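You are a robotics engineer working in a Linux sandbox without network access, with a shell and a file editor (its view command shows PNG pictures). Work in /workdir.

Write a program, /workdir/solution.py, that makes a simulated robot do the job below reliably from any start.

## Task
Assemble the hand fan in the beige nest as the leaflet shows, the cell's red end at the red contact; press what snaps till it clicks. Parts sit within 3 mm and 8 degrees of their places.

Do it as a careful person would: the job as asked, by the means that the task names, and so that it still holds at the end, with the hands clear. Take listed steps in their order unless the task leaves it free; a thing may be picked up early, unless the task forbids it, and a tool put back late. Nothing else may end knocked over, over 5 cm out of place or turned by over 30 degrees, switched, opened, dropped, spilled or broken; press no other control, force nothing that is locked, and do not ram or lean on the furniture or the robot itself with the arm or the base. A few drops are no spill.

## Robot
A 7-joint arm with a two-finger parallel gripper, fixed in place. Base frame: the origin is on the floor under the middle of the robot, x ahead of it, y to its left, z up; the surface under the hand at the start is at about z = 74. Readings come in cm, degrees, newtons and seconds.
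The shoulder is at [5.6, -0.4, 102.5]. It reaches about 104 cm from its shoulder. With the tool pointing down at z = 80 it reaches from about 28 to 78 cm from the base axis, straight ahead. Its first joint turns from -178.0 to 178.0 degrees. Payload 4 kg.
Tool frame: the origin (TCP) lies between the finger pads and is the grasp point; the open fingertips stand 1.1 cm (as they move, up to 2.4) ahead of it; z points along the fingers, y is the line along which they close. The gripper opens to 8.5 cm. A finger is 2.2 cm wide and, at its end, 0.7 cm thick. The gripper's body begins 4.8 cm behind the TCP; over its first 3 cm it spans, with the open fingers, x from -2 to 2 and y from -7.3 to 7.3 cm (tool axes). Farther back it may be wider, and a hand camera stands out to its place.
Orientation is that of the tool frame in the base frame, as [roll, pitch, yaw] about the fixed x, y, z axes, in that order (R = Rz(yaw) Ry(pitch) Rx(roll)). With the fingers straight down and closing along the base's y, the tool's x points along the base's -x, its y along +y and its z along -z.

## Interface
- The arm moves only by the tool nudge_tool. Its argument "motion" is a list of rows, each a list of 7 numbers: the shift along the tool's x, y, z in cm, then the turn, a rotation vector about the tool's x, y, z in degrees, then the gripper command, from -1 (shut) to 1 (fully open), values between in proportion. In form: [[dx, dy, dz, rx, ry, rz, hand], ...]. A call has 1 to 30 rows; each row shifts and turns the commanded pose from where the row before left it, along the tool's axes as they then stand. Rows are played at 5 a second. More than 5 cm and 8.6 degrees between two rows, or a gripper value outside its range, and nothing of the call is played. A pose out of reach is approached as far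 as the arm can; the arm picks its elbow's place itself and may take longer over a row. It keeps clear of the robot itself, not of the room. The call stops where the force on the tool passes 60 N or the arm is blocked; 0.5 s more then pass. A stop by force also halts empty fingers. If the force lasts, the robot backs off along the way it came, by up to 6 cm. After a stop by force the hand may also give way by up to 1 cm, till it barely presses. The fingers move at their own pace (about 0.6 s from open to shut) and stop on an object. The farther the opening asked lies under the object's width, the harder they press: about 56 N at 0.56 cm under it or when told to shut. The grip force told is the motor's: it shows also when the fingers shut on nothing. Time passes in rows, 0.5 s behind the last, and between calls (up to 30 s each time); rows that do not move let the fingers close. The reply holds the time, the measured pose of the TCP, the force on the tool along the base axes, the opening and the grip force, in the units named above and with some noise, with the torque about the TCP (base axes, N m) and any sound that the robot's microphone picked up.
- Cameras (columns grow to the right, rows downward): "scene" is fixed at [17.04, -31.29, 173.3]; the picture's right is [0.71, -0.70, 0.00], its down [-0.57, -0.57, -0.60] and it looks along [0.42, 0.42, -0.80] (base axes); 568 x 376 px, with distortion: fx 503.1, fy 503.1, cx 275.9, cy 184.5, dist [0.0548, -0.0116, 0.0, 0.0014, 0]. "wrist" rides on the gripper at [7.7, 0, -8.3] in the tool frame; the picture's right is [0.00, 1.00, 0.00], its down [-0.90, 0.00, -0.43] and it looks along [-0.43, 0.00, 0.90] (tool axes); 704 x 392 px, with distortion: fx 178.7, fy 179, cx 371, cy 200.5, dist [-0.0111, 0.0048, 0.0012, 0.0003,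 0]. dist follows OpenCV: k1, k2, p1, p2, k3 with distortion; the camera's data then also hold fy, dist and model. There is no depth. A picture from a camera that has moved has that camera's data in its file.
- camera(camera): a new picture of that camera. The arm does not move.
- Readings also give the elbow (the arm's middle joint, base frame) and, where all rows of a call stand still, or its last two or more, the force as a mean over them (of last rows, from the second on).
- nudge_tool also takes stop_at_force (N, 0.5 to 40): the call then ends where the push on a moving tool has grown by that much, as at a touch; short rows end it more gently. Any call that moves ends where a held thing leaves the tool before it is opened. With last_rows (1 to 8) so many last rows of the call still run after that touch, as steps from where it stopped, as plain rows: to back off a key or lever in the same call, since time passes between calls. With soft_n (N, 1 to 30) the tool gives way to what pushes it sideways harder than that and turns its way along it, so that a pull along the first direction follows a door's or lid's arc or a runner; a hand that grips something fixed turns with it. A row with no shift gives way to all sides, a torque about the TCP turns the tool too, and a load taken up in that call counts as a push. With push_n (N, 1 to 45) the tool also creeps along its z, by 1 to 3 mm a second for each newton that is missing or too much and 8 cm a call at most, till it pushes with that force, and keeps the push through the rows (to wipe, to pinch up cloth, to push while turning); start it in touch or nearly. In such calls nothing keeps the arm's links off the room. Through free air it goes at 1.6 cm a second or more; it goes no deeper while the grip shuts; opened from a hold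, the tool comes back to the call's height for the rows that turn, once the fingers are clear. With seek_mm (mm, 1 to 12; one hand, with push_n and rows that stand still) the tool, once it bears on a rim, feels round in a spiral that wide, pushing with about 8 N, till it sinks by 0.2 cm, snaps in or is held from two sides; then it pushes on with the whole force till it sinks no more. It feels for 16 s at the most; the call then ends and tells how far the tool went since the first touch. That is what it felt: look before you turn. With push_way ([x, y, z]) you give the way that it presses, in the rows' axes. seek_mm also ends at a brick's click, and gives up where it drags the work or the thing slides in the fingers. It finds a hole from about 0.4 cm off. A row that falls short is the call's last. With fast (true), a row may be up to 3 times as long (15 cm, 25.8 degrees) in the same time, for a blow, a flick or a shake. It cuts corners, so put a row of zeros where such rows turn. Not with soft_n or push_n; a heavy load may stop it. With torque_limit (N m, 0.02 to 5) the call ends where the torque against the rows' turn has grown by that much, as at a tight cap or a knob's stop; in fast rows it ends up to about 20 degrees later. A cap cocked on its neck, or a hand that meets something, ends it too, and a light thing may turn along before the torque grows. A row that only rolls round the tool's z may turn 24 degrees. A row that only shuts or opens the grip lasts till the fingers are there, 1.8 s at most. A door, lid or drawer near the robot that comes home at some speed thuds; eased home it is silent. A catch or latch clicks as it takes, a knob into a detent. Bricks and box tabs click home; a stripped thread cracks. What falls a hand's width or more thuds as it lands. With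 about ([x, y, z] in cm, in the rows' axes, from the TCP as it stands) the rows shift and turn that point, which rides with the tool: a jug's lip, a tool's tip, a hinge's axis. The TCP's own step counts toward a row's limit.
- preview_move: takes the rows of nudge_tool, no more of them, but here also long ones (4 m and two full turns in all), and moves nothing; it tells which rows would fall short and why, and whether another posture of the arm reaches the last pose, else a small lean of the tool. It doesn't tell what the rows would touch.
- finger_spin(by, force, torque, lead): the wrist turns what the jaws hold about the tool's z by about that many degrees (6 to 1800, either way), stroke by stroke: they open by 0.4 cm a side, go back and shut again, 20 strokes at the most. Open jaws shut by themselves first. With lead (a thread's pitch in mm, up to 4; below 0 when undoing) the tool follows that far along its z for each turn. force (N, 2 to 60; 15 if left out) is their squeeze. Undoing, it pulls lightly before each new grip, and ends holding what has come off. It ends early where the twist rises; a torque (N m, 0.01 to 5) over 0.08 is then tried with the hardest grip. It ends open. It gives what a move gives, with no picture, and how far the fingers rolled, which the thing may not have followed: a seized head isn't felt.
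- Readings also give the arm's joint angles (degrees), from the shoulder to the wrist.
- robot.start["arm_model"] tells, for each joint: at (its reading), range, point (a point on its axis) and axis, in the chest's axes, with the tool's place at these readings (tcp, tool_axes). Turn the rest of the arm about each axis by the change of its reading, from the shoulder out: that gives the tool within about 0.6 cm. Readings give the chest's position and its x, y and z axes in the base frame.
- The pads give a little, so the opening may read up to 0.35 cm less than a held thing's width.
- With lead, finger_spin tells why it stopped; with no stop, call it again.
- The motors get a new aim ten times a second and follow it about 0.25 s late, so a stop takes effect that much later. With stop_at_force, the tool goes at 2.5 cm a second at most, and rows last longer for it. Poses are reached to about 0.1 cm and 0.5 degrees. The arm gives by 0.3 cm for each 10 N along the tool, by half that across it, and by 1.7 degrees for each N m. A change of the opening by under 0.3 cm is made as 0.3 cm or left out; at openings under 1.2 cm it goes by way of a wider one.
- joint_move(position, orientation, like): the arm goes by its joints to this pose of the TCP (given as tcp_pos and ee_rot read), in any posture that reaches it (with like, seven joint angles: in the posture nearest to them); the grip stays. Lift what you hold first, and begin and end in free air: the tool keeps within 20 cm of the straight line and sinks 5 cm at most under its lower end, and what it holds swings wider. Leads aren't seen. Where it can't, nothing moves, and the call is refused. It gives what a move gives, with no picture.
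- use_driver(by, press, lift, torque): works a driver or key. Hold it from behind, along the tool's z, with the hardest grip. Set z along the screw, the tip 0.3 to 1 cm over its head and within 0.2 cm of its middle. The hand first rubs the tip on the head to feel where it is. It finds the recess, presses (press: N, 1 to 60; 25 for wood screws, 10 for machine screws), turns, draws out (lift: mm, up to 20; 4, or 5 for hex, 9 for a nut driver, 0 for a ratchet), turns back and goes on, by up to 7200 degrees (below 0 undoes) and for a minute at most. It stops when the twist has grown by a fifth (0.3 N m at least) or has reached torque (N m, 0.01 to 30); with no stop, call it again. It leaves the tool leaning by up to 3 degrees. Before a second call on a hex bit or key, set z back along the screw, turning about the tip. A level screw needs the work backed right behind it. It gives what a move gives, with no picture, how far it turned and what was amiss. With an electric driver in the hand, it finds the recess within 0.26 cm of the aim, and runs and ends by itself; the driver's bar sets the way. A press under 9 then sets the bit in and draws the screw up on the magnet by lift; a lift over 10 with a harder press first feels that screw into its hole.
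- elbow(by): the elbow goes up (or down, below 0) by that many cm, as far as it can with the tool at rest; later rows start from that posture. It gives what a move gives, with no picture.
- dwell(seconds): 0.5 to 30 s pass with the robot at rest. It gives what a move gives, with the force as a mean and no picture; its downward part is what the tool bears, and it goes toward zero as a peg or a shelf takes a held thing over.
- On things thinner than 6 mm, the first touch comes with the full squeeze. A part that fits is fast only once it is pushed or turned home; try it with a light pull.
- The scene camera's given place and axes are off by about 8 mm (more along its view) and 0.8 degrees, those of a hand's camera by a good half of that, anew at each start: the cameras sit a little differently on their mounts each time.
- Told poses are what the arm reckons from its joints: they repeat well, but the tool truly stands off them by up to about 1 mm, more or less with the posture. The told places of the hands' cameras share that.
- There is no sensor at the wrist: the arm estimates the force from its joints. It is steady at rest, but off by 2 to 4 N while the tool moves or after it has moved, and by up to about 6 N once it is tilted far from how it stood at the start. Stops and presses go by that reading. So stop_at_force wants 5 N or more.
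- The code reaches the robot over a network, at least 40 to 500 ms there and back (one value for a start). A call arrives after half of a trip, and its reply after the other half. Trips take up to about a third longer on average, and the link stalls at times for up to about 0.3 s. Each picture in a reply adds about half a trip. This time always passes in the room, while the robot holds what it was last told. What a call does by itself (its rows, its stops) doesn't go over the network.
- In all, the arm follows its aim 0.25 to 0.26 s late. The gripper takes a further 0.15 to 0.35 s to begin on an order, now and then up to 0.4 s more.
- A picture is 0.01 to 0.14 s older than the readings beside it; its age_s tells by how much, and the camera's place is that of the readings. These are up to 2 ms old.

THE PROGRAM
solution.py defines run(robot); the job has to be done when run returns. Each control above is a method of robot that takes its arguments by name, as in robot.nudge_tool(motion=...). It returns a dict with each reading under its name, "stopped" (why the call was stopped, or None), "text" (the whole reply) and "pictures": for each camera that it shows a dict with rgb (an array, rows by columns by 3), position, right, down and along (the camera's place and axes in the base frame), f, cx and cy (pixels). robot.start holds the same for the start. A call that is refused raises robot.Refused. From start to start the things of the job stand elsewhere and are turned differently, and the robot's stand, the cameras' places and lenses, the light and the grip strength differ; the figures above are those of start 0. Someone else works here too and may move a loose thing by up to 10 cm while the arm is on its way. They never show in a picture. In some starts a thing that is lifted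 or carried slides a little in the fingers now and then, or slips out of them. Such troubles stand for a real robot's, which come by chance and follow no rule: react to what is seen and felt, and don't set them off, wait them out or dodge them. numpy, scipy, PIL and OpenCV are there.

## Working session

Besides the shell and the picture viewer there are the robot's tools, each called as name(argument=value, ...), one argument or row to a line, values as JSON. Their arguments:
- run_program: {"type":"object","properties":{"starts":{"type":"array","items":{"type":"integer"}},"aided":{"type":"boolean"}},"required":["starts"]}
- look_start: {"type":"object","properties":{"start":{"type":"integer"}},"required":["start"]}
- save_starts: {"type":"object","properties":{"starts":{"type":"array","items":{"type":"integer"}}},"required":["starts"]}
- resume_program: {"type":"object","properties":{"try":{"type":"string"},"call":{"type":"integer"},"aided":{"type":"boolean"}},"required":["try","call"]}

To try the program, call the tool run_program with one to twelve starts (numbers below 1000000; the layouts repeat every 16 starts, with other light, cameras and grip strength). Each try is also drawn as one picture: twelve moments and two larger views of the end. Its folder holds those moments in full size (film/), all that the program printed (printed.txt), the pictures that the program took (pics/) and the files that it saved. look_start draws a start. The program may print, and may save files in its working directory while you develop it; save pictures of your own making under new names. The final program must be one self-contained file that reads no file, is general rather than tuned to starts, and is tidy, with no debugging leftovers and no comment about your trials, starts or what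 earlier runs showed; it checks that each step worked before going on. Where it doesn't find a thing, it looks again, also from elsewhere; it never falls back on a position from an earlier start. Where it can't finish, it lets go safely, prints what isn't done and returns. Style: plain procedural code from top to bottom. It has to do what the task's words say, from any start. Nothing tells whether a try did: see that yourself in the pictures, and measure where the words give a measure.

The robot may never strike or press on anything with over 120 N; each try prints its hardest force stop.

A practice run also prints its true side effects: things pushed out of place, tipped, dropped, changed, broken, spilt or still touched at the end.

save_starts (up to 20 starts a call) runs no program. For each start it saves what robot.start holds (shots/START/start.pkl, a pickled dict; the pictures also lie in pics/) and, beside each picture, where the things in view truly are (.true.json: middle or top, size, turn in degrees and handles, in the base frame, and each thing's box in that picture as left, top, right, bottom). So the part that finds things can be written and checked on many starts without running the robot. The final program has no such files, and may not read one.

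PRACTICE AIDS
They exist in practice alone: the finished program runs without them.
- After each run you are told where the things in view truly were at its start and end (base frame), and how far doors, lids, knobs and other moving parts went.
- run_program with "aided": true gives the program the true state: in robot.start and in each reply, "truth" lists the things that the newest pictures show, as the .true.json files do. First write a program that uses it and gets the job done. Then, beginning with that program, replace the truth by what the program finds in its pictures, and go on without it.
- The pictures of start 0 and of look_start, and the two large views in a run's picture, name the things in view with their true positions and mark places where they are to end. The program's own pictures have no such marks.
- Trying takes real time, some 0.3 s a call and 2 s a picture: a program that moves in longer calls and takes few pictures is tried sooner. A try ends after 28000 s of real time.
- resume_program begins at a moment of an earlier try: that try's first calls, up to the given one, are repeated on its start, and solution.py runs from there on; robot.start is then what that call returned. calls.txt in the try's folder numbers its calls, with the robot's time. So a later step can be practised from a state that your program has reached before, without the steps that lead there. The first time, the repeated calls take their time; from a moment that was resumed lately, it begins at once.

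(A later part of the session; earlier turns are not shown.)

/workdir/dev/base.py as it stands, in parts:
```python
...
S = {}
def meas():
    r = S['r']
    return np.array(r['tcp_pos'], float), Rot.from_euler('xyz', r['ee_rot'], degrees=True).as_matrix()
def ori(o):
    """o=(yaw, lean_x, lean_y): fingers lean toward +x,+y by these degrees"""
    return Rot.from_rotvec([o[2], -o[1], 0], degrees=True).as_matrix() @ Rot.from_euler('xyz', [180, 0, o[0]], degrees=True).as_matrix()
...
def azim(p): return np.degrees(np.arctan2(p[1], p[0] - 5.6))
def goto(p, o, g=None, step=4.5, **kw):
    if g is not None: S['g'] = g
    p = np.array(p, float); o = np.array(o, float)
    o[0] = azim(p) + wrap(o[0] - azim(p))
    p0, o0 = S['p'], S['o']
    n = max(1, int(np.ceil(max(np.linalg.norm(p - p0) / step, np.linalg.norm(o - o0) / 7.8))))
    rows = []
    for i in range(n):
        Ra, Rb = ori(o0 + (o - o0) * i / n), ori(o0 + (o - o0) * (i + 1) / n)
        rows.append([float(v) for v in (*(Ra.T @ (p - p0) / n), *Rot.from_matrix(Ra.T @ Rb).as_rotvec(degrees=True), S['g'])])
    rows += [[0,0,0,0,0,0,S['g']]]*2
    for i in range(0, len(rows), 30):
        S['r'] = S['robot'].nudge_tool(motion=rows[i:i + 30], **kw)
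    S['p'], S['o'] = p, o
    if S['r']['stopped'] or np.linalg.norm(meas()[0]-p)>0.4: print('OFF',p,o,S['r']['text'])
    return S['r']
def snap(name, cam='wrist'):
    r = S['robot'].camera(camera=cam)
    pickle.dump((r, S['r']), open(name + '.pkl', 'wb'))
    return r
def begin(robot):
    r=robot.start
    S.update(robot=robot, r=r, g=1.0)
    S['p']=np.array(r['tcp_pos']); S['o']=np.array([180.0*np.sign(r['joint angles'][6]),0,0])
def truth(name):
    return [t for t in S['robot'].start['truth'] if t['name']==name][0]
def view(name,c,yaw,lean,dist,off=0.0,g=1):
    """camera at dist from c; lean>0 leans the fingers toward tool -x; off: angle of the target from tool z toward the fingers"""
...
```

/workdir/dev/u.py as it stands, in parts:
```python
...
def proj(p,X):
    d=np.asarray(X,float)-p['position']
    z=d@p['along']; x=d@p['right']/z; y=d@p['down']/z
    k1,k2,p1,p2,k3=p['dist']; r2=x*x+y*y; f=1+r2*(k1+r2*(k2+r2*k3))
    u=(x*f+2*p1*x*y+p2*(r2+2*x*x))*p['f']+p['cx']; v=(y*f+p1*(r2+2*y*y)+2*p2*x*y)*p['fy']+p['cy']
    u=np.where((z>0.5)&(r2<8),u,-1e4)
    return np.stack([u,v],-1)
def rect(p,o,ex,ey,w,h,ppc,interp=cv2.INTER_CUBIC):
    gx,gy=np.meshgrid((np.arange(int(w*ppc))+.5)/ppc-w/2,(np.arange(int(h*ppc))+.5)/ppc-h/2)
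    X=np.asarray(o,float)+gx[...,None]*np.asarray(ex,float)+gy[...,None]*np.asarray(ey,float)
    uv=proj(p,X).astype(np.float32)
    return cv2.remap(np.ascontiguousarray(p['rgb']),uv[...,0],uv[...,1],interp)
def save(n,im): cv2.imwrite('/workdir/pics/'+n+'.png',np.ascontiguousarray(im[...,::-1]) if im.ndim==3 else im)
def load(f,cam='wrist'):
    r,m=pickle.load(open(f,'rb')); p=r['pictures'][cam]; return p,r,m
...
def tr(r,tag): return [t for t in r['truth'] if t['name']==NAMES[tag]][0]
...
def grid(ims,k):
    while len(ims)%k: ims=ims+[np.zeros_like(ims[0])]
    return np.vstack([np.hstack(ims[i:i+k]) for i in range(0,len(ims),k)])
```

```bash
cd /workdir && cat > dev/ba.py <<'E'
import sys,os; sys.path.insert(0,'/workdir/dev')
from u import *
from scipy.optimize import least_squares
np.set_printoptions(precision=3,suppress=True,linewidth=160)
def corr(p,d):
    C=np.stack([p['right'],p['down'],p['along']],1); C=Rot.from_matrix(C).as_matrix()
    q=dict(p); q['position']=p['position']+C@d[:3]; C=C@Rot.from_rotvec(d[3:6],degrees=True).as_matrix()
    q['right'],q['down'],q['along']=C.T
    if len(d)>6: q['f']=p['f']+d[6]; q['fy']=p['fy']+d[7]; q['cx']=p['cx']+d[8]; q['cy']=p['cy']+d[9]
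    return q
def screws(x):
    a=np.radians(x[3]); R=np.array([[np.cos(a),-np.sin(a),0],[np.sin(a),np.cos(a),0],[0,0,1]])
    return np.array([[i*x[4],j*x[5],0] for i in(-1,1) for j in(-1,1)])@R.T+x[:3]
def find(p,X,rng):
    uv=proj(p,X)
    if not(12<uv[0]<692 and 12<uv[1]<240): return None
    if (p['position'][2]-X[2])/np.linalg.norm(p['position']-X)<0.6: return None
    n=30; w=2*rng+1.6
    im=rect(p,X,[1,0,0],[0,1,0],w,w,n,cv2.INTER_CUBIC).astype(np.float32)
    g=im[...,0]
    r=cv2.GaussianBlur(g,(0,0),0.12*n)-cv2.GaussianBlur(g,(0,0),0.3*n)
    k=int(0.8*n); rr=r[k:-k,k:-k]; j,i=np.unravel_index(rr.argmin(),rr.shape); j+=k;i+=k
    if r[j,i]>-10: return None
    dx=(r[j,i-1]-r[j,i+1])/(2*(r[j,i-1]+r[j,i+1]-2*r[j,i])); dy=(r[j-1,i]-r[j+1,i])/(2*(r[j-1,i]+r[j+1,i]-2*r[j,i]))
    return proj(p,X+[(i+dx+.5)/n-w/2,(j+dy+.5)/n-w/2,0])
if __name__=='__main__':
 for s,c in((7,[53.7,-7,75,-90]),(6,[55,5.5,75,-90])):
  P=[load(f)[0] for f in sorted(glob.glob(f'/workdir/runs/007_start{s}/nest*.pkl'))]
  if s==6:
    im=rect(P[0],[55,4,75],[1,0,0],[0,1,0],50,50,10); m=(im[...,0].astype(int)-im[...,2]>25).astype(np.uint8); 
    im=rect(load('/workdir/runs/007_start6/nest2.pkl')[0],[55,4,75],[1,0,0],[0,1,0],50,50,10); m|=(im[...,0].astype(int)-im[...,2]>25).astype(np.uint8)
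    cs=cv2.findContours(m,0,1)[0]; (cx,cy),wh,an=cv2.minAreaRect(max(cs,key=cv2.contourArea)); c=[30+cx/10,-21+cy/10,75,-90+(an+45)%90-45]; print(c,wh)
  x=np.array([*c,12.9,5.7]+[0]*6,float)
  for it,rng in enumerate((0.9,0.4,0.3,0.3,0.3)):
    obs=[(k,i,u) for k,p in enumerate(P) for i,X in enumerate(screws(x)) if (u:=find(corr(p,x[6:]),X,rng)) is not None]
    def res(x):
        Q=[corr(p,x[6:]) for p in P]; X=screws(x)
        return np.concatenate([proj(Q[k],X[i])-u for k,i,u in obs])
    if it==4: x=np.r_[x,0,0,0,0]
    o=least_squares(res,x,loss='soft_l1',f_scale=0.3); x=o.x
    if it>=3: print(s,len(obs),x,np.median(abs(o.fun)),'\n sd',0.2*np.sqrt(np.diag(np.linalg.inv(o.jac.T@o.jac))))
    if it==3: print(o.fun.reshape(-1,2).T)
E
python3 dev/ba.py
```

```text
7 41 [ 53.801   1.027  74.657 -90.457   3.92    5.233  -0.117  -0.073   0.565   0.533  -0.186   0.248] 0.6040959703225184 
 sd [0.012 0.007 0.07  0.073 0.005 0.01  0.018 0.043 0.065 0.082 0.042 0.062]
[[  2.352  -0.641   0.037   0.15    0.038  -0.363   0.789  -0.277   2.814  -0.371   2.801   0.283  -2.861  -0.496   0.961  -0.263  -0.363  -1.274 -28.013
    0.204   2.141   0.239  -0.052   0.266   0.28   -0.067   2.141  -0.039  -2.722  -0.421  -0.645   0.585   0.349  -0.444  -1.523  -6.914   0.095  -5.988
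    3.861   0.897   0.397]
 [ -0.899   0.623   0.238  -0.752  -0.544   0.173   0.689   0.122   2.446   0.399  -0.166  -0.558  -2.76   -2.851   3.687  -0.137  -3.359   0.257   1.494
    2.288  -0.35    1.253  -2.996  -1.528   0.879  -0.087  -1.693  -0.066   0.099   0.164   0.414   1.162  -1.181  -1.431  -0.03    9.942  -0.886   2.498
    1.993   0.041  -0.519]]
7 40 [ 53.746   1.055  75.277 -90.202   3.914   5.21   -0.062   0.14    0.044   0.748  -0.25    0.078  -0.551  -0.209   0.044  -1.385] 0.5130084086917748 
 sd [0.009 0.005 0.095 0.064 0.005 0.009 0.023 0.044 0.095 0.152 0.038 0.041 0.477 0.429 0.256 0.679]
[53.51239013671875, 6.242388916015624, 75, -90.45292663574219] (296.6349792480469, 146.5606231689453)
6 32 [ 53.678   6.156  75.336 -89.958  12.68    5.596   0.074  -0.059   1.145   0.38    0.36   -0.326] 0.10899085571678313 
 sd [0.004 0.004 0.028 0.024 0.006 0.006 0.01  0.018 0.032 0.047 0.032 0.035]
[[-0.4   -0.069 -0.086 -0.049  0.215  0.226 -0.183 -0.059 -0.12  -0.365 -0.497 -0.059  0.061 -0.338  0.096  0.07  -0.298 -0.049  0.162  0.102  0.197  0.005
   0.559  0.468 -0.062 -0.532 -0.045  0.227  0.08   0.067  0.228  0.086]
 [ 0.062  0.225 -0.007 -0.07   0.328 -0.08   0.01  -0.112  0.191  0.125  0.081 -0.048  0.001  0.252 -0.194  0.086  0.295 -0.424 -0.309 -0.169 -0.073 -0.009
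  -0.258 -0.234  0.004  0.279  0.106  0.282  0.005  0.056 -0.279 -0.056]]
6 32 [ 53.677   6.157  75.339 -89.961  12.681   5.599   0.08   -0.051   1.114   0.375   0.372  -0.324   0.323   0.2     0.133   0.033] 0.10949321623355956 
 sd [0.004 0.004 0.028 0.024 0.006 0.007 0.016 0.023 0.048 0.091 0.052 0.036 0.337 0.363 0.34  0.393]
```

```bash
cd /workdir && sed -i 's/\[53.7,-7,75,-90\]/[53.7,-9.0,75.2,-90]/; s/12.9,5.7\]/12.75,5.62]/' dev/ba.py && python3 dev/ba.py | head -12
```

```text
7 35 [ 53.71   -9.062  75.338 -90.011  12.697   5.598  -0.115   0.103  -0.033   0.202  -0.143   0.195] 0.06519376834107504 
 sd [0.003 0.003 0.028 0.022 0.006 0.006 0.01  0.019 0.032 0.043 0.03  0.033]
[[-0.082  0.005 -0.019 -0.228  0.082  0.12  -0.032  0.101 -0.038 -0.162  0.041  0.078  0.014  0.033  0.047  0.051 -0.063 -0.117  0.246  0.028 -0.079  0.083
   0.066 -0.022 -0.046  0.102  0.022 -0.081  0.023  0.063  0.087 -0.043  0.119 -0.116 -0.148]
 [ 0.009  0.071 -0.023  0.123  0.188  0.03  -0.027  0.073 -0.066 -0.039  0.119  0.059  0.096  0.109  0.052  0.065 -0.121 -0.391  0.062  0.036 -0.1   -0.296
  -0.075 -0.174  0.006 -0.024  0.042 -0.172 -0.049  0.178  0.033  0.236  0.021 -0.042  0.008]]
7 35 [ 53.71   -9.062  75.342 -90.009  12.696   5.597  -0.127   0.093  -0.022   0.263  -0.193   0.186  -0.039  -0.064  -0.337  -0.333] 0.06410103276978418 
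 sd [0.004 0.003 0.028 0.022 0.006 0.007 0.015 0.023 0.049 0.079 0.053 0.034 0.327 0.355 0.3   0.352]
[53.51239013671875, 6.242388916015624, 75, -90.45292663574219] (296.6349792480469, 146.5606231689453)
6 32 [ 53.678   6.156  75.336 -89.958  12.68    5.596   0.074  -0.059   1.146   0.38    0.36   -0.326] 0.10923834926465759 
 sd [0.004 0.004 0.028 0.024 0.006 0.006 0.01  0.018 0.032 0.047 0.032 0.035]
[[-0.4   -0.069 -0.086 -0.048  0.215  0.227 -0.182 -0.059 -0.12  -0.365 -0.498 -0.058  0.06  -0.339  0.096  0.069 -0.298 -0.049  0.162  0.102  0.198  0.005
```

```bash
cd /workdir
cat >> dev/u.py <<'E'
CAL={6:np.array([0.074,-0.059,1.146,0.38,0.36,-0.326]),7:np.array([-0.115,0.103,-0.033,0.202,-0.143,0.195])}
def corr(p,d):
    C=np.stack([p['right'],p['down'],p['along']],1); C=Rot.from_matrix(C).as_matrix()
    q=dict(p); q['position']=p['position']+C@d[:3]; C=C@Rot.from_rotvec(d[3:6],degrees=True).as_matrix()
    q['right'],q['down'],q['along']=C.T
    return q
def ticks(im,x0,y0,ppc,step=1.0):
    im=im.copy(); h,w=im.shape[:2]
    for x in np.arange(np.ceil(x0/step)*step,x0+w/ppc,step):
        u=int(round((x-x0)*ppc-.5)); cv2.line(im,(u,0),(u,10),(255,255,0),1); cv2.line(im,(u,h-10),(u,h),(255,255,0),1); cv2.putText(im,f'{x:g}',(u+2,22),0,0.45,(255,255,0),1)
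    for y in np.arange(np.floor(y0/step)*step,y0-h/ppc,-step):
        v=int(round((y0-y)*ppc-.5)); cv2.line(im,(0,v),(10,v),(255,255,0),1); cv2.putText(im,f'{y:g}',(12,v+4),0,0.45,(255,255,0),1)
    return im
E
python3 - <<'E'
import sys,os; sys.path.insert(0,'/workdir/dev')
from u import *
s=6
L=[load(f) for f in sorted(glob.glob(f'/workdir/runs/007_start{s}/hou*.pkl'))]
t=tr(L[0][1],'hou'); a=np.radians(t['yaw']); ex=np.array([np.cos(a),np.sin(a),0]); ey=np.array([-np.sin(a),np.cos(a),0])
o=np.array([*t['centre'][:2],74])-7*ex
P=[corr(l[0],CAL[s]) for l in L]
ims=[]
for z in (0.5,0.9,1.3):
    acc=0;W=0
    for p in P:
        c=o+12*ex+[0,0,z]
        im=rect(p,c,ex,-ey,16,4.6,110).astype(np.float32)
        gx,gy=np.meshgrid((np.arange(im.shape[1])+.5)/110-8,(np.arange(im.shape[0])+.5)/110-2.3)
        X=c+gx[...,None]*ex-gy[...,None]*ey; d=X-p['position']; uv=proj(p,X)
        w=np.exp(-(np.hypot(d[...,0],d[...,1])/5)**2)*np.clip((uv[...,1]-2)/20,0,1)*np.clip((235-uv[...,1])/20,0,1)
        acc=acc+im*w[...,None]; W=W+w
    ims.append(ticks(np.clip(acc/(W[...,None]+1e-9),0,255).astype(np.uint8),4,2.3,110))
save('t',np.vstack(ims))
E
```

```text
/workdir/dev/u.py:13: RuntimeWarning: overflow encountered in cast
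  uv=proj(p,X).astype(np.float32)
```

View /workdir/pics/t.png

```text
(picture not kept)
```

```bash
cd /workdir
mkdir -p src && cat > src/a_geom.py <<'E'
"""Assemble the hand fan in its nest, step by step as the leaflet shows.

Every part is found with the hand camera: colour gives the rough place, an edge
model of the part gives the exact pose. Lengths are in cm, angles in degrees.
"""
import cv2
import numpy as np
from scipy.optimize import least_squares
from scipy.spatial.transform import Rotation

TABLE = 74.0
SHOULDER = np.array([5.6, 0.0, 102.5])
UP = np.array([0.0, 0.0, 1.0])


# ---------------------------------------------------------------- poses

def pose(shift=(0, 0, 0), turn=(0, 0, 0)):
    """A 4 x 4 pose from a shift and a rotation vector."""
    matrix = np.eye(4)
    matrix[:3, :3] = Rotation.from_rotvec(np.array(turn, float), degrees=True).as_matrix()
    matrix[:3, 3] = shift
    return matrix


def flat(x, y, z, yaw=0.0):
    return pose((x, y, z), (0, 0, yaw))


def inverse(matrix):
    return np.linalg.inv(matrix)


def apply(matrix, points):
    return np.asarray(points, float) @ matrix[:3, :3].T + matrix[:3, 3]


def turn_of(matrix):
    return Rotation.from_matrix(matrix[:3, :3]).as_rotvec(degrees=True)


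def heading(vector):
    return np.degrees(np.arctan2(vector[1], vector[0]))


def direction(angle):
    return np.array([np.cos(np.radians(angle)), np.sin(np.radians(angle)), 0.0])


def wrap(angle, period=360):
    return (angle + period / 2) % period - period / 2


def norm(vector):
    return np.linalg.norm(vector, axis=-1)


def unit(vector):
    return vector / np.maximum(norm(vector), 1e-9)[..., None]


# ---------------------------------------------------------------- edge models

def circle(radius, x=0.0, y=0.0):
    angles = np.linspace(0, 2 * np.pi, 48 if radius > 3 else 24, endpoint=False)
    return np.c_[x + radius * np.cos(angles), y + radius * np.sin(angles)]


def rectangle(length, width, x=0.0, y=0.0, corner=0.0):
    points = []
    for quarter, (i, j) in enumerate(((1, 1), (-1, 1), (-1, -1), (1, -1))):
        middle = np.array([x + i * (length / 2 - corner), y + j * (width / 2 - corner)])
        for angle in ((0, 30, 60, 90) if corner else (0,)):
            points.append(middle + corner * direction(90 * quarter + angle)[:2])
    return np.array(points)


def line(start, end, spacing=0.15):
    start, end = np.array(start, float), np.array(end, float)
    count = max(1, int(round(norm(end - start) / spacing + 0.013)))
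    points = start + np.outer((np.arange(count) + 0.5) / count, end - start)
    return [("edge", np.c_[points, np.tile(unit(end - start), (count, 1))])]


def loop(outline, z, spacing=0.15):
    items = []
    for start, end in zip(outline, np.roll(outline, -1, axis=0)):
        items += line((*start, z), (*end, z), spacing)
    return items


def solid(outline, bottom, top):
    """A convex upright body that hides what lies behind it, as rows of planes."""
    along = unit(np.roll(outline, -1, axis=0) - outline)
    normals = np.c_[along[:, 1], -along[:, 0], np.zeros(len(outline))]
    sides = np.c_[normals, np.sum(normals[:, :2] * outline, axis=1)]
    return [("solid", np.vstack([sides, [0, 0, 1, top], [0, 0, -1, -bottom]]))]


def block(outline, bottom, top, foot=True):
    items = solid(outline, bottom, top) + loop(outline, top)
    for corner in outline:
        items += line((*corner, bottom), (*corner, top))
    return items + (loop(outline, bottom) if foot else [])


def cylinder(radius, bottom, top, x=0.0, y=0.0, foot=True):
    outline = circle(radius, x, y)
    items = solid(outline, bottom, top) + loop(outline, top) + [("flank", (x, y, radius, bottom, top))]
    return items + (loop(outline, bottom) if foot else [])


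def wall(outline, thickness, bottom, top):
    """A thin upright wall just inside an outline."""
    items = []
    for start, end in zip(outline, np.roll(outline, -1, axis=0)):
        inward = thickness * np.array([start[1] - end[1], end[0] - start[0]]) / norm(end - start)
        items += solid(np.array([start, end, end + inward, start + inward]), bottom, top)
    return items


def model(items):
    return {"edges": np.vstack([data for kind, data in items if kind == "edge"]),
            "flanks": [data for kind, data in items if kind == "flank"],
            "solids": [data for kind, data in items if kind == "solid"]}


def hidden(solids, eye, points):
    """Which points one of the solids hides from the eye."""
    covered = np.zeros(len(points), bool)
    for planes in solids:
        room = planes[:, 3] - 0.012 - planes[:, :3] @ eye
        pace = (points - eye) @ planes[:, :3].T
        with np.errstate(divide="ignore", invalid="ignore"):
            reach = room / pace
        enter = np.where(pace < 0, reach, 0).max(axis=1)
        leave = np.where(pace >= 0, reach, 1).min(axis=1)
        covered |= enter < np.minimum(leave, 1)
    return covered


def outline_of(shape, eye):
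    """All edge samples of a model, with the flanks of its cylinders as the eye sees them."""
    edges = [shape["edges"]]
    for x, y, radius, bottom, top in shape["flanks"]:
        towards = eye[:2] - (x, y)
        if norm(towards) > 1.5 * radius:
            spread = np.degrees(np.arccos(radius / norm(towards)))
            for side in (-1, 1):
                foot = (x, y, 0) + radius * direction(heading(towards) + side * spread)
                edges.append(line(foot + bottom * UP, foot + top * UP, 0.1)[0][1])
    return np.vstack(edges)


E
cat > src/c_vision.py <<'E'
# ---------------------------------------------------------------- pictures

def project(picture, points):
    """Pixel places of points in the base frame; far outside the picture for those behind it."""
    local = apply(inverse(picture["pose"]), points)
    depth = np.maximum(local[..., 2], 0.05)
    x, y = np.clip(local[..., 0] / depth, -3, 3), np.clip(local[..., 1] / depth, -3, 3)
    k1, k2, p1, p2, k3 = picture["dist"]
    r2 = x * x + y * y
    bend = 1 + r2 * (k1 + r2 * (k2 + r2 * k3))
    u = (x * bend + 2 * p1 * x * y + p2 * (r2 + 2 * x * x)) * picture["f"] + picture["cx"]
    v = (y * bend + 2 * p2 * x * y + p1 * (r2 + 2 * y * y)) * picture["fy"] + picture["cy"]
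    return np.where(local[..., 2:] > 1, np.stack([u, v], axis=-1), -1000.0)


def sample(image, pixels, how=cv2.INTER_LINEAR):
    """Values of an image at pixel places of any shape; zero outside it."""
    places = np.clip(pixels.reshape(-1, 2), -50, 5000).astype(np.float32)
    count = len(places)
    places = np.vstack([places, np.zeros((1024 - count % 1024, 2), np.float32)]).reshape(-1, 1024, 2)
    values = cv2.remap(image, places, None, how)
    return values.reshape(-1, *image.shape[2:])[:count].reshape(*pixels.shape[:-1], *image.shape[2:])


def in_view(picture, points):
    return sample(picture["clear"], project(picture, points), cv2.INTER_NEAREST) > 0


def visible_edges(shape, place, picture, others=()):
    """The model's edge samples that the picture shows, and their normals in the picture."""
    eye = apply(inverse(place), picture["pose"][:3, 3])
    edges = outline_of(shape, eye)
    edges = edges[in_view(picture, apply(place, edges[:, :3]))]
    edges = edges[~hidden(shape["solids"], eye, edges[:, :3])]
    for solids, other in others:
        local = inverse(other)
        edges = edges[~hidden(solids, apply(local, picture["pose"][:3, 3]), apply(local @ place, edges[:, :3]))]
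    pixels = project(picture, apply(place, edges[:, :3]))
    along = project(picture, apply(place, edges[:, :3] + 0.01 * edges[:, 3:])) - pixels
    scale = 0.01 * picture["f"] / norm(edges[:, :3] - eye)
    keep = norm(along) > 0.3 * scale
    along = unit(along[keep])
    return edges[keep, :3], pixels[keep], np.c_[-along[:, 1], along[:, 0]]


def find_edges(picture, pixels, normals, reach):
    """For each sample, how far along its normal the picture's edge lies, and how strong it is."""
    steps = np.arange(-np.ceil(2 * reach) - 2, np.ceil(2 * reach) + 3) * 0.5
    along = np.c_[normals[:, 1], -normals[:, 0]]
    places = pixels[:, None] + normals[:, None] * steps[None, :, None]
    profile = sum(sample(picture["image"], places + k * along[:, None], cv2.INTER_CUBIC) for k in (-1, 0, 1)) / 3
    slope = norm(profile[:, 2:] - profile[:, :-2])
    before, here, after = slope[:, :-2], slope[:, 1:-1], slope[:, 2:]
    steps = steps[2:-2]
    score = np.where((here >= before) & (here > after), np.sqrt(here), 0) * np.exp(-0.5 * (steps / reach) ** 2)
    rows, best = np.arange(len(pixels)), score.argmax(axis=1)
    before, here, after = before[rows, best], here[rows, best], after[rows, best]
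    offset = steps[best] + 0.25 * (after - before) / np.maximum(2 * here - before - after, 1e-3)
    return offset, np.where(score[rows, best] > 0, here, 0)


def fit(shape, start, pictures, slack, reaches=(4, 3, 2, 1.5, 1.2), others=(), axes=None):
    """Move a model until its edges lie on those in the pictures.

    slack says how far it is likely to be off, in three shifts and three turns along the axes of
    the pose `axes` (else the base's, at the model's origin); 0 holds one fixed.
    Returns the pose and the share of the model's edges that were found there.
    """
    axes = pose(start[:3, 3]) if axes is None else axes
    slack = np.array(slack, float)
    free = np.flatnonzero(slack)

    def moved(change):
        return axes @ pose(change[:3], change[3:]) @ inverse(axes) @ start

    change, share = np.zeros(6), 0.0
    for reach in reaches:
        place = moved(change)
        nudged = [moved(change + 0.01 * np.eye(6)[k]) for k in free]
        slopes, offsets, strengths = [], [], []
        for picture in pictures:
            points, pixels, normals = visible_edges(shape, place, picture, others)
            offset, strength = find_edges(picture, pixels, normals, reach)
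            slopes.append(np.stack([np.sum((project(picture, apply(other, points)) - pixels) * normals, axis=1)
                                    for other in nudged], axis=1) / 0.01)
            offsets.append(offset)
            strengths.append(strength)
        slopes, offsets, strengths = np.vstack(slopes), np.concatenate(offsets), np.concatenate(strengths)
        if len(offsets) < 8:
            return place, 0.0
        trust = np.clip((strengths - 4) / 20, 0, 1)
        stiffness = np.diag(1 / slack[free] ** 2)
        step = np.zeros(len(free))
        for width in np.geomspace(reach, 0.3 * reach, 6):
            weights = trust / (1 + ((offsets - slopes @ step) / width) ** 2) ** 2
            step = np.linalg.solve(slopes.T @ (slopes * weights[:, None]) + stiffness,
                                   slopes.T @ (offsets * weights) - stiffness @ change[free])
        change[free] += step
        share = np.mean((np.abs(offsets - slopes @ step) < 0.8) & (strengths > 6))
    return moved(change), share


E
cat > dev/mf.py <<'E'
"""offline: dimension fitting"""
import sys,os,glob,pickle; sys.path.insert(0,'/workdir/dev')
import u
from u import save,grid,load,tr,CAL
exec(open('/workdir/src/a_geom.py').read()); exec(open('/workdir/src/c_vision.py').read())
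np.set_printoptions(precision=3,suppress=True,linewidth=160)
def mk(p,cal):
    T=np.eye(4); T[:3,:3]=Rotation.from_matrix(np.stack([p['right'],p['down'],p['along']],1)).as_matrix(); T[:3,3]=p['position']
    q={k:p[k] for k in('f','fy','cx','cy','dist')}; q['told']=T; q['pose']=T@pose(cal[:3],cal[3:]); q['rgb']=p['rgb']
    q['image']=cv2.GaussianBlur(p['rgb'].astype(np.float32),(0,0),0.6)
    dark=(q['image'].max(2)<62).astype(np.uint8); dark[:200]=0; n,l=cv2.connectedComponents(dark); m=np.isin(l,np.setdiff1d(l[-1],[0])).astype(np.uint8)
    q['clear']=1-cv2.dilate(m,np.ones((15,15),np.uint8)); q['clear'][:5]=0;q['clear'][-5:]=0;q['clear'][:,:5]=0;q['clear'][:,-5:]=0
    return q
def show(pic,shape,place,size=400,others=(),box=None):
    pts,px,nm=visible_edges(shape,place,pic,others)
    if len(px)==0: return np.zeros((size,size,3),np.uint8)
    lo,hi=px.min(0),px.max(0); c=(lo+hi)/2; w=(hi-lo).max()*1.15+8
    if box is not None: c=project(pic,apply(place,box[0])); w=box[1]
    k=size/w; M=np.array([[k,0,size/2-k*c[0]],[0,k,size/2-k*c[1]]])
    im=cv2.warpAffine(np.ascontiguousarray(pic['rgb']),M,(size,size),flags=cv2.INTER_CUBIC)
    off,st=find_edges(pic,px,nm,1.2)
    for p,o,s in zip(px,off,st):
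        q=M@[*p,1]; cv2.circle(im,(int(round(q[0]*16)),int(round(q[1]*16))),20,(0,255,0) if abs(o)<0.8 and s>6 else (255,0,0),-1,cv2.LINE_AA,4)
    return im
def dims(build,par,sets,fixed=(),slack=(1,1,0,0,0,10),verbose=True):
    """sets: list of [place,pics]"""
    par=dict(par); keys=[k for k in par if k not in fixed]; p0=np.array([par[k] for k in keys])
    for st in sets: st[0]=fit(build(**par),st[0],st[1],slack,(5,4,3,2,2))[0]
    fr=np.flatnonzero(slack); nk=len(keys); N=nk+len(fr)*len(sets)
    for reach in (2.5,2,2,1.5,1.5,1.2,1.2,1.2):
        sh=build(**par); alt=[build(**{**par,k:par[k]+1e-4}) for k in keys]; J=[];O=[];Sg=[]
        for si,(place,pics) in enumerate(sets):
            for pic in pics:
                eye=apply(inverse(place),pic['pose'][:3,3]); E=outline_of(sh,eye)[:,:3]
                pts,px,nm=visible_edges(sh,place,pic)
                if len(pts)<3: continue
                idx=np.argmin(norm(pts[:,None]-E[None]),1); o,s=find_edges(pic,px,nm,reach); j=np.zeros((len(pts),N))
                for a,al in enumerate(alt):
                    E2=outline_of(al,eye)[:,:3]
                    if len(E2)==len(E): j[:,a]=np.sum((project(pic,apply(place,E2[idx]))-px)*nm,1)/1e-4
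                for a,k in enumerate(fr):
                    d=np.eye(6)[k]*1e-3; A=pose(place[:3,3]); j[:,nk+si*len(fr)+a]=np.sum((project(pic,apply(A@pose(d[:3],d[3:])@inverse(A)@place,pts))-px)*nm,1)/1e-3
                J.append(j);O.append(o);Sg.append(s)
        J=np.vstack(J);O=np.concatenate(O);t=np.clip((np.concatenate(Sg)-4)/20,0,1); st=np.zeros(N)
        K=np.diag(np.r_[np.ones(nk)/0.1**2,np.ones(N-nk)*0.01])
        for w in np.geomspace(reach,0.3*reach,6):
            W=t/(1+((O-J@st)/w)**2)**2; st=np.linalg.solve(J.T@(J*W[:,None])+K,J.T@(O*W))
        for a,k in enumerate(keys): par[k]+=st[a]
        for si,s_ in enumerate(sets):
            d=np.zeros(6); d[fr]=st[nk+si*len(fr):nk+(si+1)*len(fr)]; A=pose(s_[0][:3,3]); s_[0]=A@pose(d[:3],d[3:])@inverse(A)@s_[0]
    if verbose: print(' '.join(f'{k}={v:.3f}' for k,v in par.items()),'| med',np.median(abs(O[t>0.5])).round(2),[ (s_[0][:3,3],heading(s_[0][:3,0]).round(2)) for s_ in sets])
    return par
def getset(run,tag,cal,pat=None,dx=0,skip=()):
    L=[load(f) for f in sorted(glob.glob(f'/workdir/runs/{run}/{pat or tag}*.pkl')) if not any(k in f for k in skip)]
    t=tr(L[0][1],tag) if tag in u.NAMES else None
    place=flat(*t['centre'][:2],74,t['yaw'])@pose((dx,0,0)) if t else None
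    if t and t['tilt']: place=flat(*t['centre'][:2],74+t['size'][0]/2,t['yaw'])@pose(turn=(0,90,0))@pose((0,0,-t['size'][2]/2))
    return [place,[mk(l[0],cal) for l in L]]
E
cat > dev/m1.py <<'E'
from mf import *
ims=[]
def go(build,par,sets,fixed=(),slack=(1,1,0,0,0,10),pick=(0,4,5)):
    par=dims(build,par,sets,fixed,slack)
    for k in pick: ims.append(show(sets[0][1][k%len(sets[0][1])],build(**par),sets[0][0],320))
g=lambda tag,**k:getset('007_start6',tag,CAL[6],**k)
def contact(t,w,h,s):
    return model(block(rectangle(t,w),0,h)+line((-t/2,s/2,h),(t/2,s/2,h))+line((-t/2,-s/2,h),(t/2,-s/2,h))+sum([line((i*t/2,j*s/2,0.4),(i*t/2,j*s/2,h)) for i in(-1,1) for j in(-1,1)],[]))
go(contact,dict(t=.7,w=2.4,h=1.9,s=.8),[g('red'),g('blk')])
def port(t,w,h,t2,w2,h2): return model(block(rectangle(t,w),0,h)+block(rectangle(t2,w2),h,h2,False))
go(port,dict(t=1,w=1.6,h=1.5,t2=.3,w2=.85,h2=2.1),[g('prt')])
def motor(r,h,r2,h2,r3,h3): return model(cylinder(r,0,h)+cylinder(r2,h,h2,foot=False)+cylinder(r3,h2,h3,foot=False))
go(motor,dict(r=1.2,h=1.3,r2=.38,h2=1.42,r3=.15,h3=2.3),[g('mot')],slack=(1,1,0,0,0,0))
def board(l,w,t,ax,aw,ah,bx,bw,bh,r,h,hx1,hx2,hy,hr):
    return model(block(rectangle(l,w),0,t)+block(rectangle(aw,aw,ax),t,ah)+block(rectangle(bw,bw,bx),t,bh)+cylinder(r,ah,h,ax,foot=False)+cylinder(r,bh,h,bx,foot=False)+loop(circle(hr,hx1,hy),t)+loop(circle(hr,hx2,hy),t))
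go(board,dict(l=3.2,w=2.9,t=.15,ax=-.8,aw=1.15,ah=.85,bx=.95,bw=1.15,bh=.85,r=.18,h=1.8,hx1=-1.15,hx2=1.15,hy=1.05,hr=.23),[g('brd')])
def cyl(r,h): return model(cylinder(r,0,h))
go(cyl,dict(r=1.65,h=1.15),[g('cap')],slack=(1,1,0,0,0,0))
go(cyl,dict(r=.7,h=2),[g('knb')],slack=(1,1,1,0,0,10))
go(cyl,dict(r=.6,h=1.6),[g('key')],slack=(1,1,1,0,0,10))
def cover(l,w,h,c,x1,r1,x2,r2,x3,l3,w3,e):
    o=rectangle(l,w,corner=c)
    return model(solid(o,0,h-e)+loop(rectangle(l-2*e,w-2*e,corner=c),h-e)+loop(o,0)+loop(circle(r1,x1),h)+loop(circle(r2,x2),h)+loop(rectangle(l3,w3,x3),h))
go(cover,dict(l=13.9,w=4,h=1.7,c=.6,x1=-5.65,r1=.85,x2=-3.9,r2=.75,x3=6,l3=.45,w3=1,e=.05),[g('cov')],fixed=('c',),pick=(0,5,14))
save('t',grid(ims,6))
E
cd dev && python3 m1.py
```

```text
t=0.718 w=2.410 h=1.954 s=0.781 | med 0.31 [(array([62.773, -9.411, 74.   ]), np.float64(88.31)), (array([65.147, -5.145, 74.   ]), np.float64(112.93))]
t=1.017 w=1.623 h=1.450 t2=0.258 w2=0.790 h2=2.048 | med 0.27 [(array([ 51.088, -22.837,  74.   ]), np.float64(-38.1))]
r=1.144 h=1.278 r2=0.406 h2=1.444 r3=0.140 h3=2.330 | med 0.3 [(array([60.274, 39.682, 74.   ]), np.float64(38.0))]
l=3.234 w=2.881 t=0.054 ax=-0.855 aw=1.091 ah=0.947 bx=0.853 bw=1.114 bh=0.987 r=0.159 h=1.816 hx1=-1.162 hx2=1.162 hy=1.057 hr=0.222 | med 0.36 [(array([ 43.905, -35.831,  74.   ]), np.float64(111.84))]
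r=1.581 h=1.175 | med 0.32 [(array([ 53.186, -12.274,  74.   ]), np.float64(-85.0))]
r=0.698 h=1.961 | med 0.3 [(array([ 42.73 , -13.239,  74.796]), np.float64(-25.44))]
r=0.591 h=1.550 | med 0.32 [(array([ 41.198, -25.   ,  74.69 ]), np.float64(107.71))]
l=14.001 w=4.139 h=1.791 c=0.600 x1=-5.725 r1=0.792 x2=-4.028 r2=0.693 x3=5.954 l3=0.364 w3=0.884 e=0.110 | med 0.37 [(array([41.229, -2.903, 74.   ]), np.float64(-60.01))]
```

View /workdir/pics/t.png

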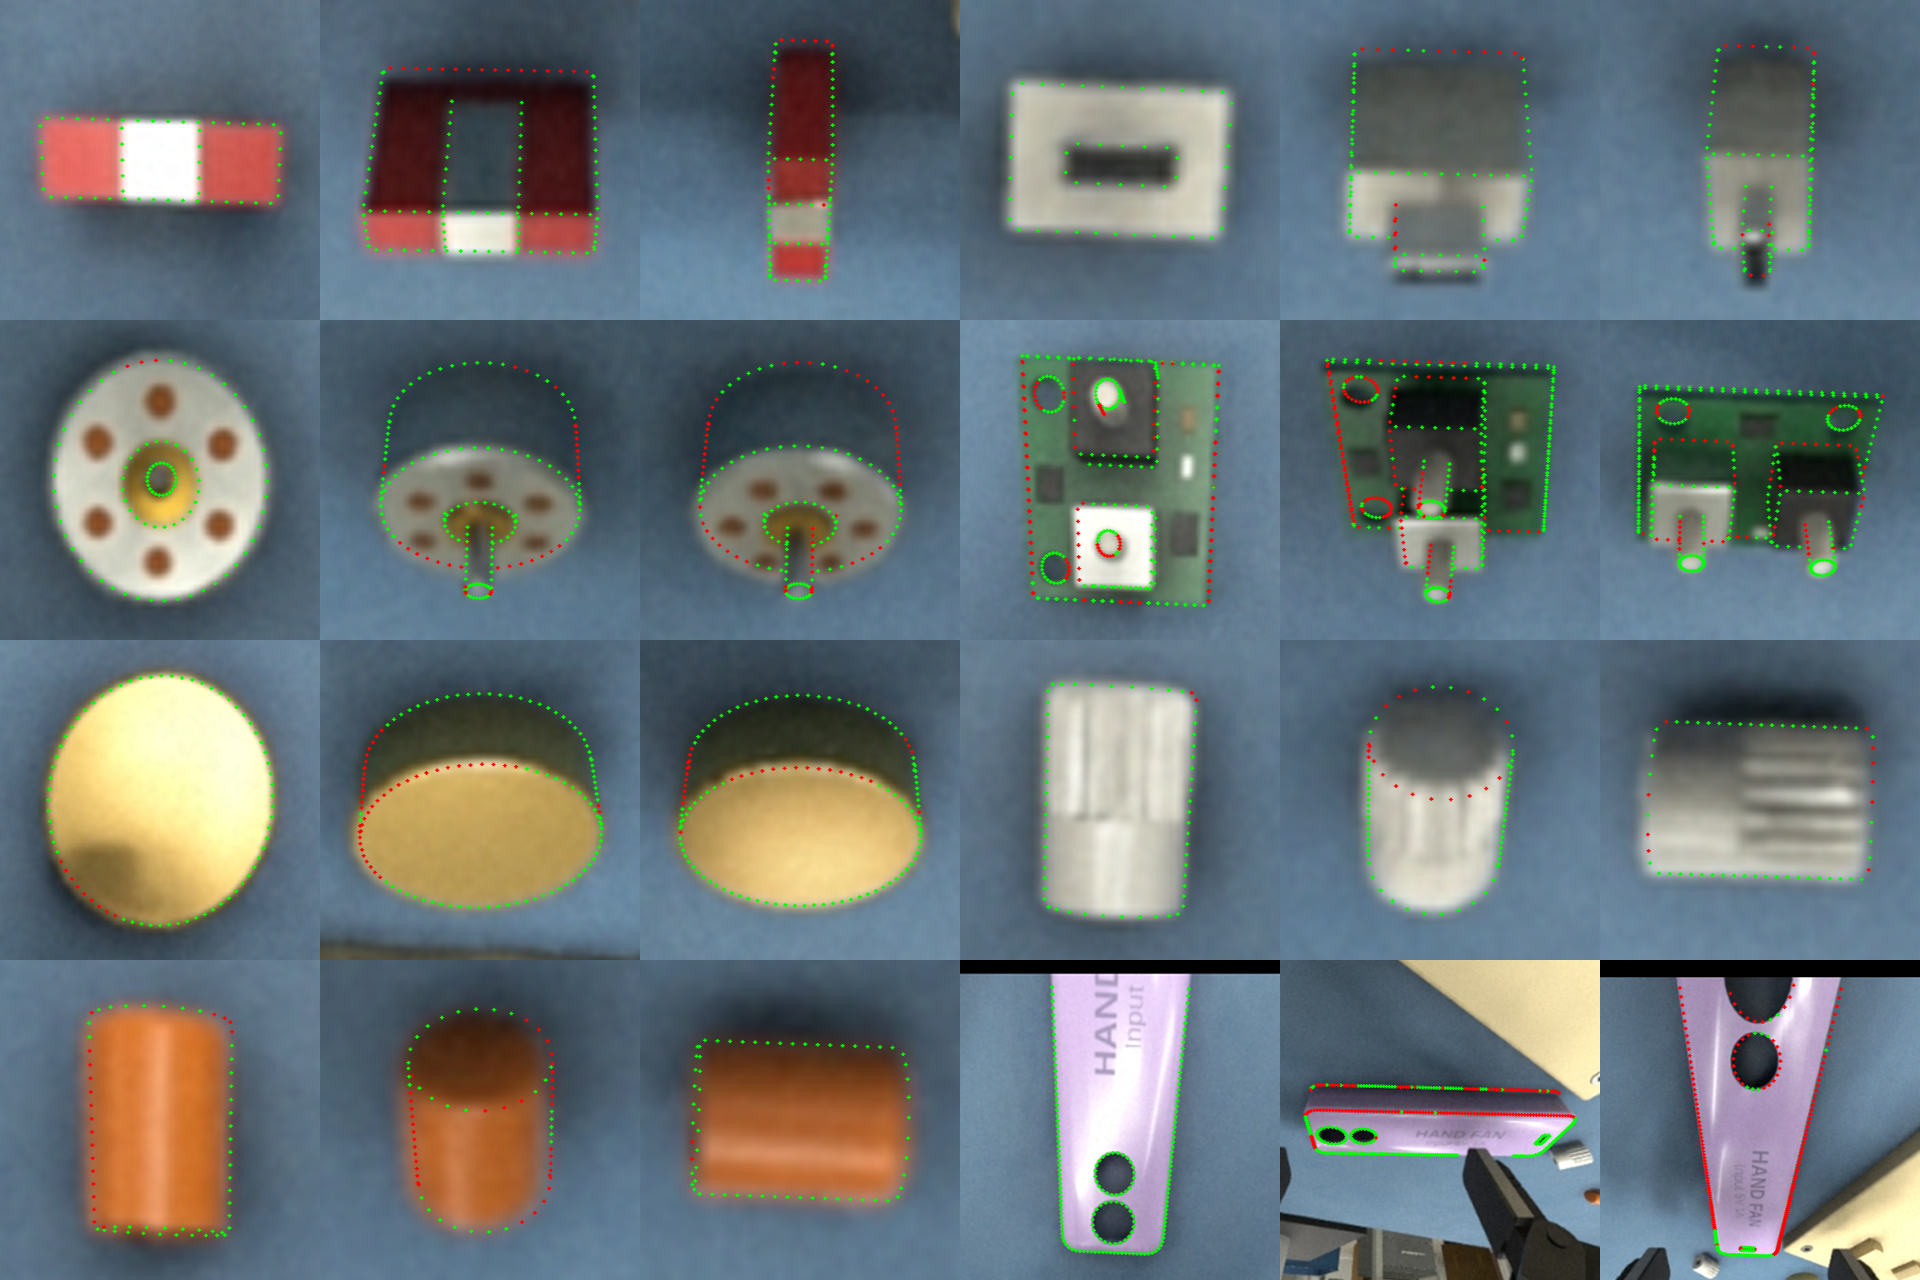

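```bash
cd /workdir
python3 - <<'E'
s=open('/workdir/dev/base.py').read()
a=s.index('def goto'); b=s.index('def snap')
s=s[:a]+'''def goto(p, o, g=None, step=4.5, **kw):
    if g is not None: S['g'] = g
    p = np.array(p, float); o = np.array(o, float)
    o[0] = azim(p) + wrap(o[0] - azim(p))
    p0, R0 = meas(); o0 = S['o']
    n = max(1, int(np.ceil(max(np.linalg.norm(p - p0) / step, np.linalg.norm(o - o0) / 7.5))))
    way=[(p0,R0)]+[(p0+(p+[0,0,0.3]-p0)*(i+1)/n,ori(o0 + (o - o0) * (i + 1) / n)) for i in range(n)]+[(p,ori(o))]*3
    rows = [[float(v) for v in (*(a[1].T @ (b[0]-a[0])), *Rot.from_matrix(a[1].T @ b[1]).as_rotvec(degrees=True), S['g'])] for a,b in zip(way,way[1:])]
    for i in range(0, len(rows), 30):
        S['r'] = S['robot'].nudge_tool(motion=rows[i:i + 30], **kw)
    S['p'], S['o'] = p, o
    if S['r']['stopped'] or np.linalg.norm(meas()[0]-p)>0.6: print('OFF',p,o,S['r']['text']); raise SystemExit
    j=S['r']['joint angles']
    if abs(j[2])>30 and abs(o[0]-azim(p))<120: S['r']=S['robot'].elbow(by=20)
    return S['r']
'''+s[b:]
open('/workdir/dev/base.py','w').write(s)
E
cat > dev/e1.py <<'E'
def show(tag,r):
    S['r']=r; print(tag,r['tcp_pos'],r['ee_rot'],r['time_s'],r['contact_force'],r['stopped'])
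def run(robot):
    begin(robot)
    goto([50,0,95],[0,0,0])
    nc=np.array([53.7,-9,75])
    for tgt,y in (([55,-10,90],-90),([55,0,85],0),([50,-5,80],90)):
      for k in range(4):
        show(tgt,goto(tgt,[y,0,0]))
    for w in (8.5,6,4,2.4,1.5,0.7,0):
        goto([54,-6,80],[90,0,0],w/4.25-1); S['r']=robot.dwell(seconds=1); snap(f'fin{w}')
    goto([54,-6,78.5],[90,0,0])
    for k in range(2):
        show('touch',robot.nudge_tool(motion=[[0,0,0.15,0,0,0,-1]]*20,stop_at_force=6)); print(S['r']['text'])
        show('dwell',robot.dwell(seconds=1))
        show('up',robot.nudge_tool(motion=[[0,0,-0.5,0,0,0,-1]]*2))
    show('touch',robot.nudge_tool(motion=[[0,0,0.05,0,0,0,-1]]*30,stop_at_force=6))
    for f in (10,30):
        show('push',robot.nudge_tool(motion=[[0,0,0,0,0,0,-1]]*8,push_n=f))
        show('dwell',robot.dwell(seconds=1))
    print(S['r']['text'])
    show('up',robot.nudge_tool(motion=[[0,0,-0.5,0,0,0,-1]]*4))
    goto([54,-6,82],[90,0,0],1)
    for n,tag in (('front grille','gri'),('battery cell','cel'),('small rotor','rot'),('long cover','cov')):
        t=truth(n); c=np.array(t['centre']); yw=t['yaw']
        for k in range(4):
            view(f'{tag}0_{k}',c,yw+90*k,0,14,10)
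            view(f'{tag}0_{k+4}',c,yw+90*k,20,14,33)
            if tag in('rot','gri'): view(f'{tag}0_{k+8}',c,yw+90*k,40,16,35)
E
cat dev/base.py dev/e1.py > solution.py
```

```text
(no output)
```

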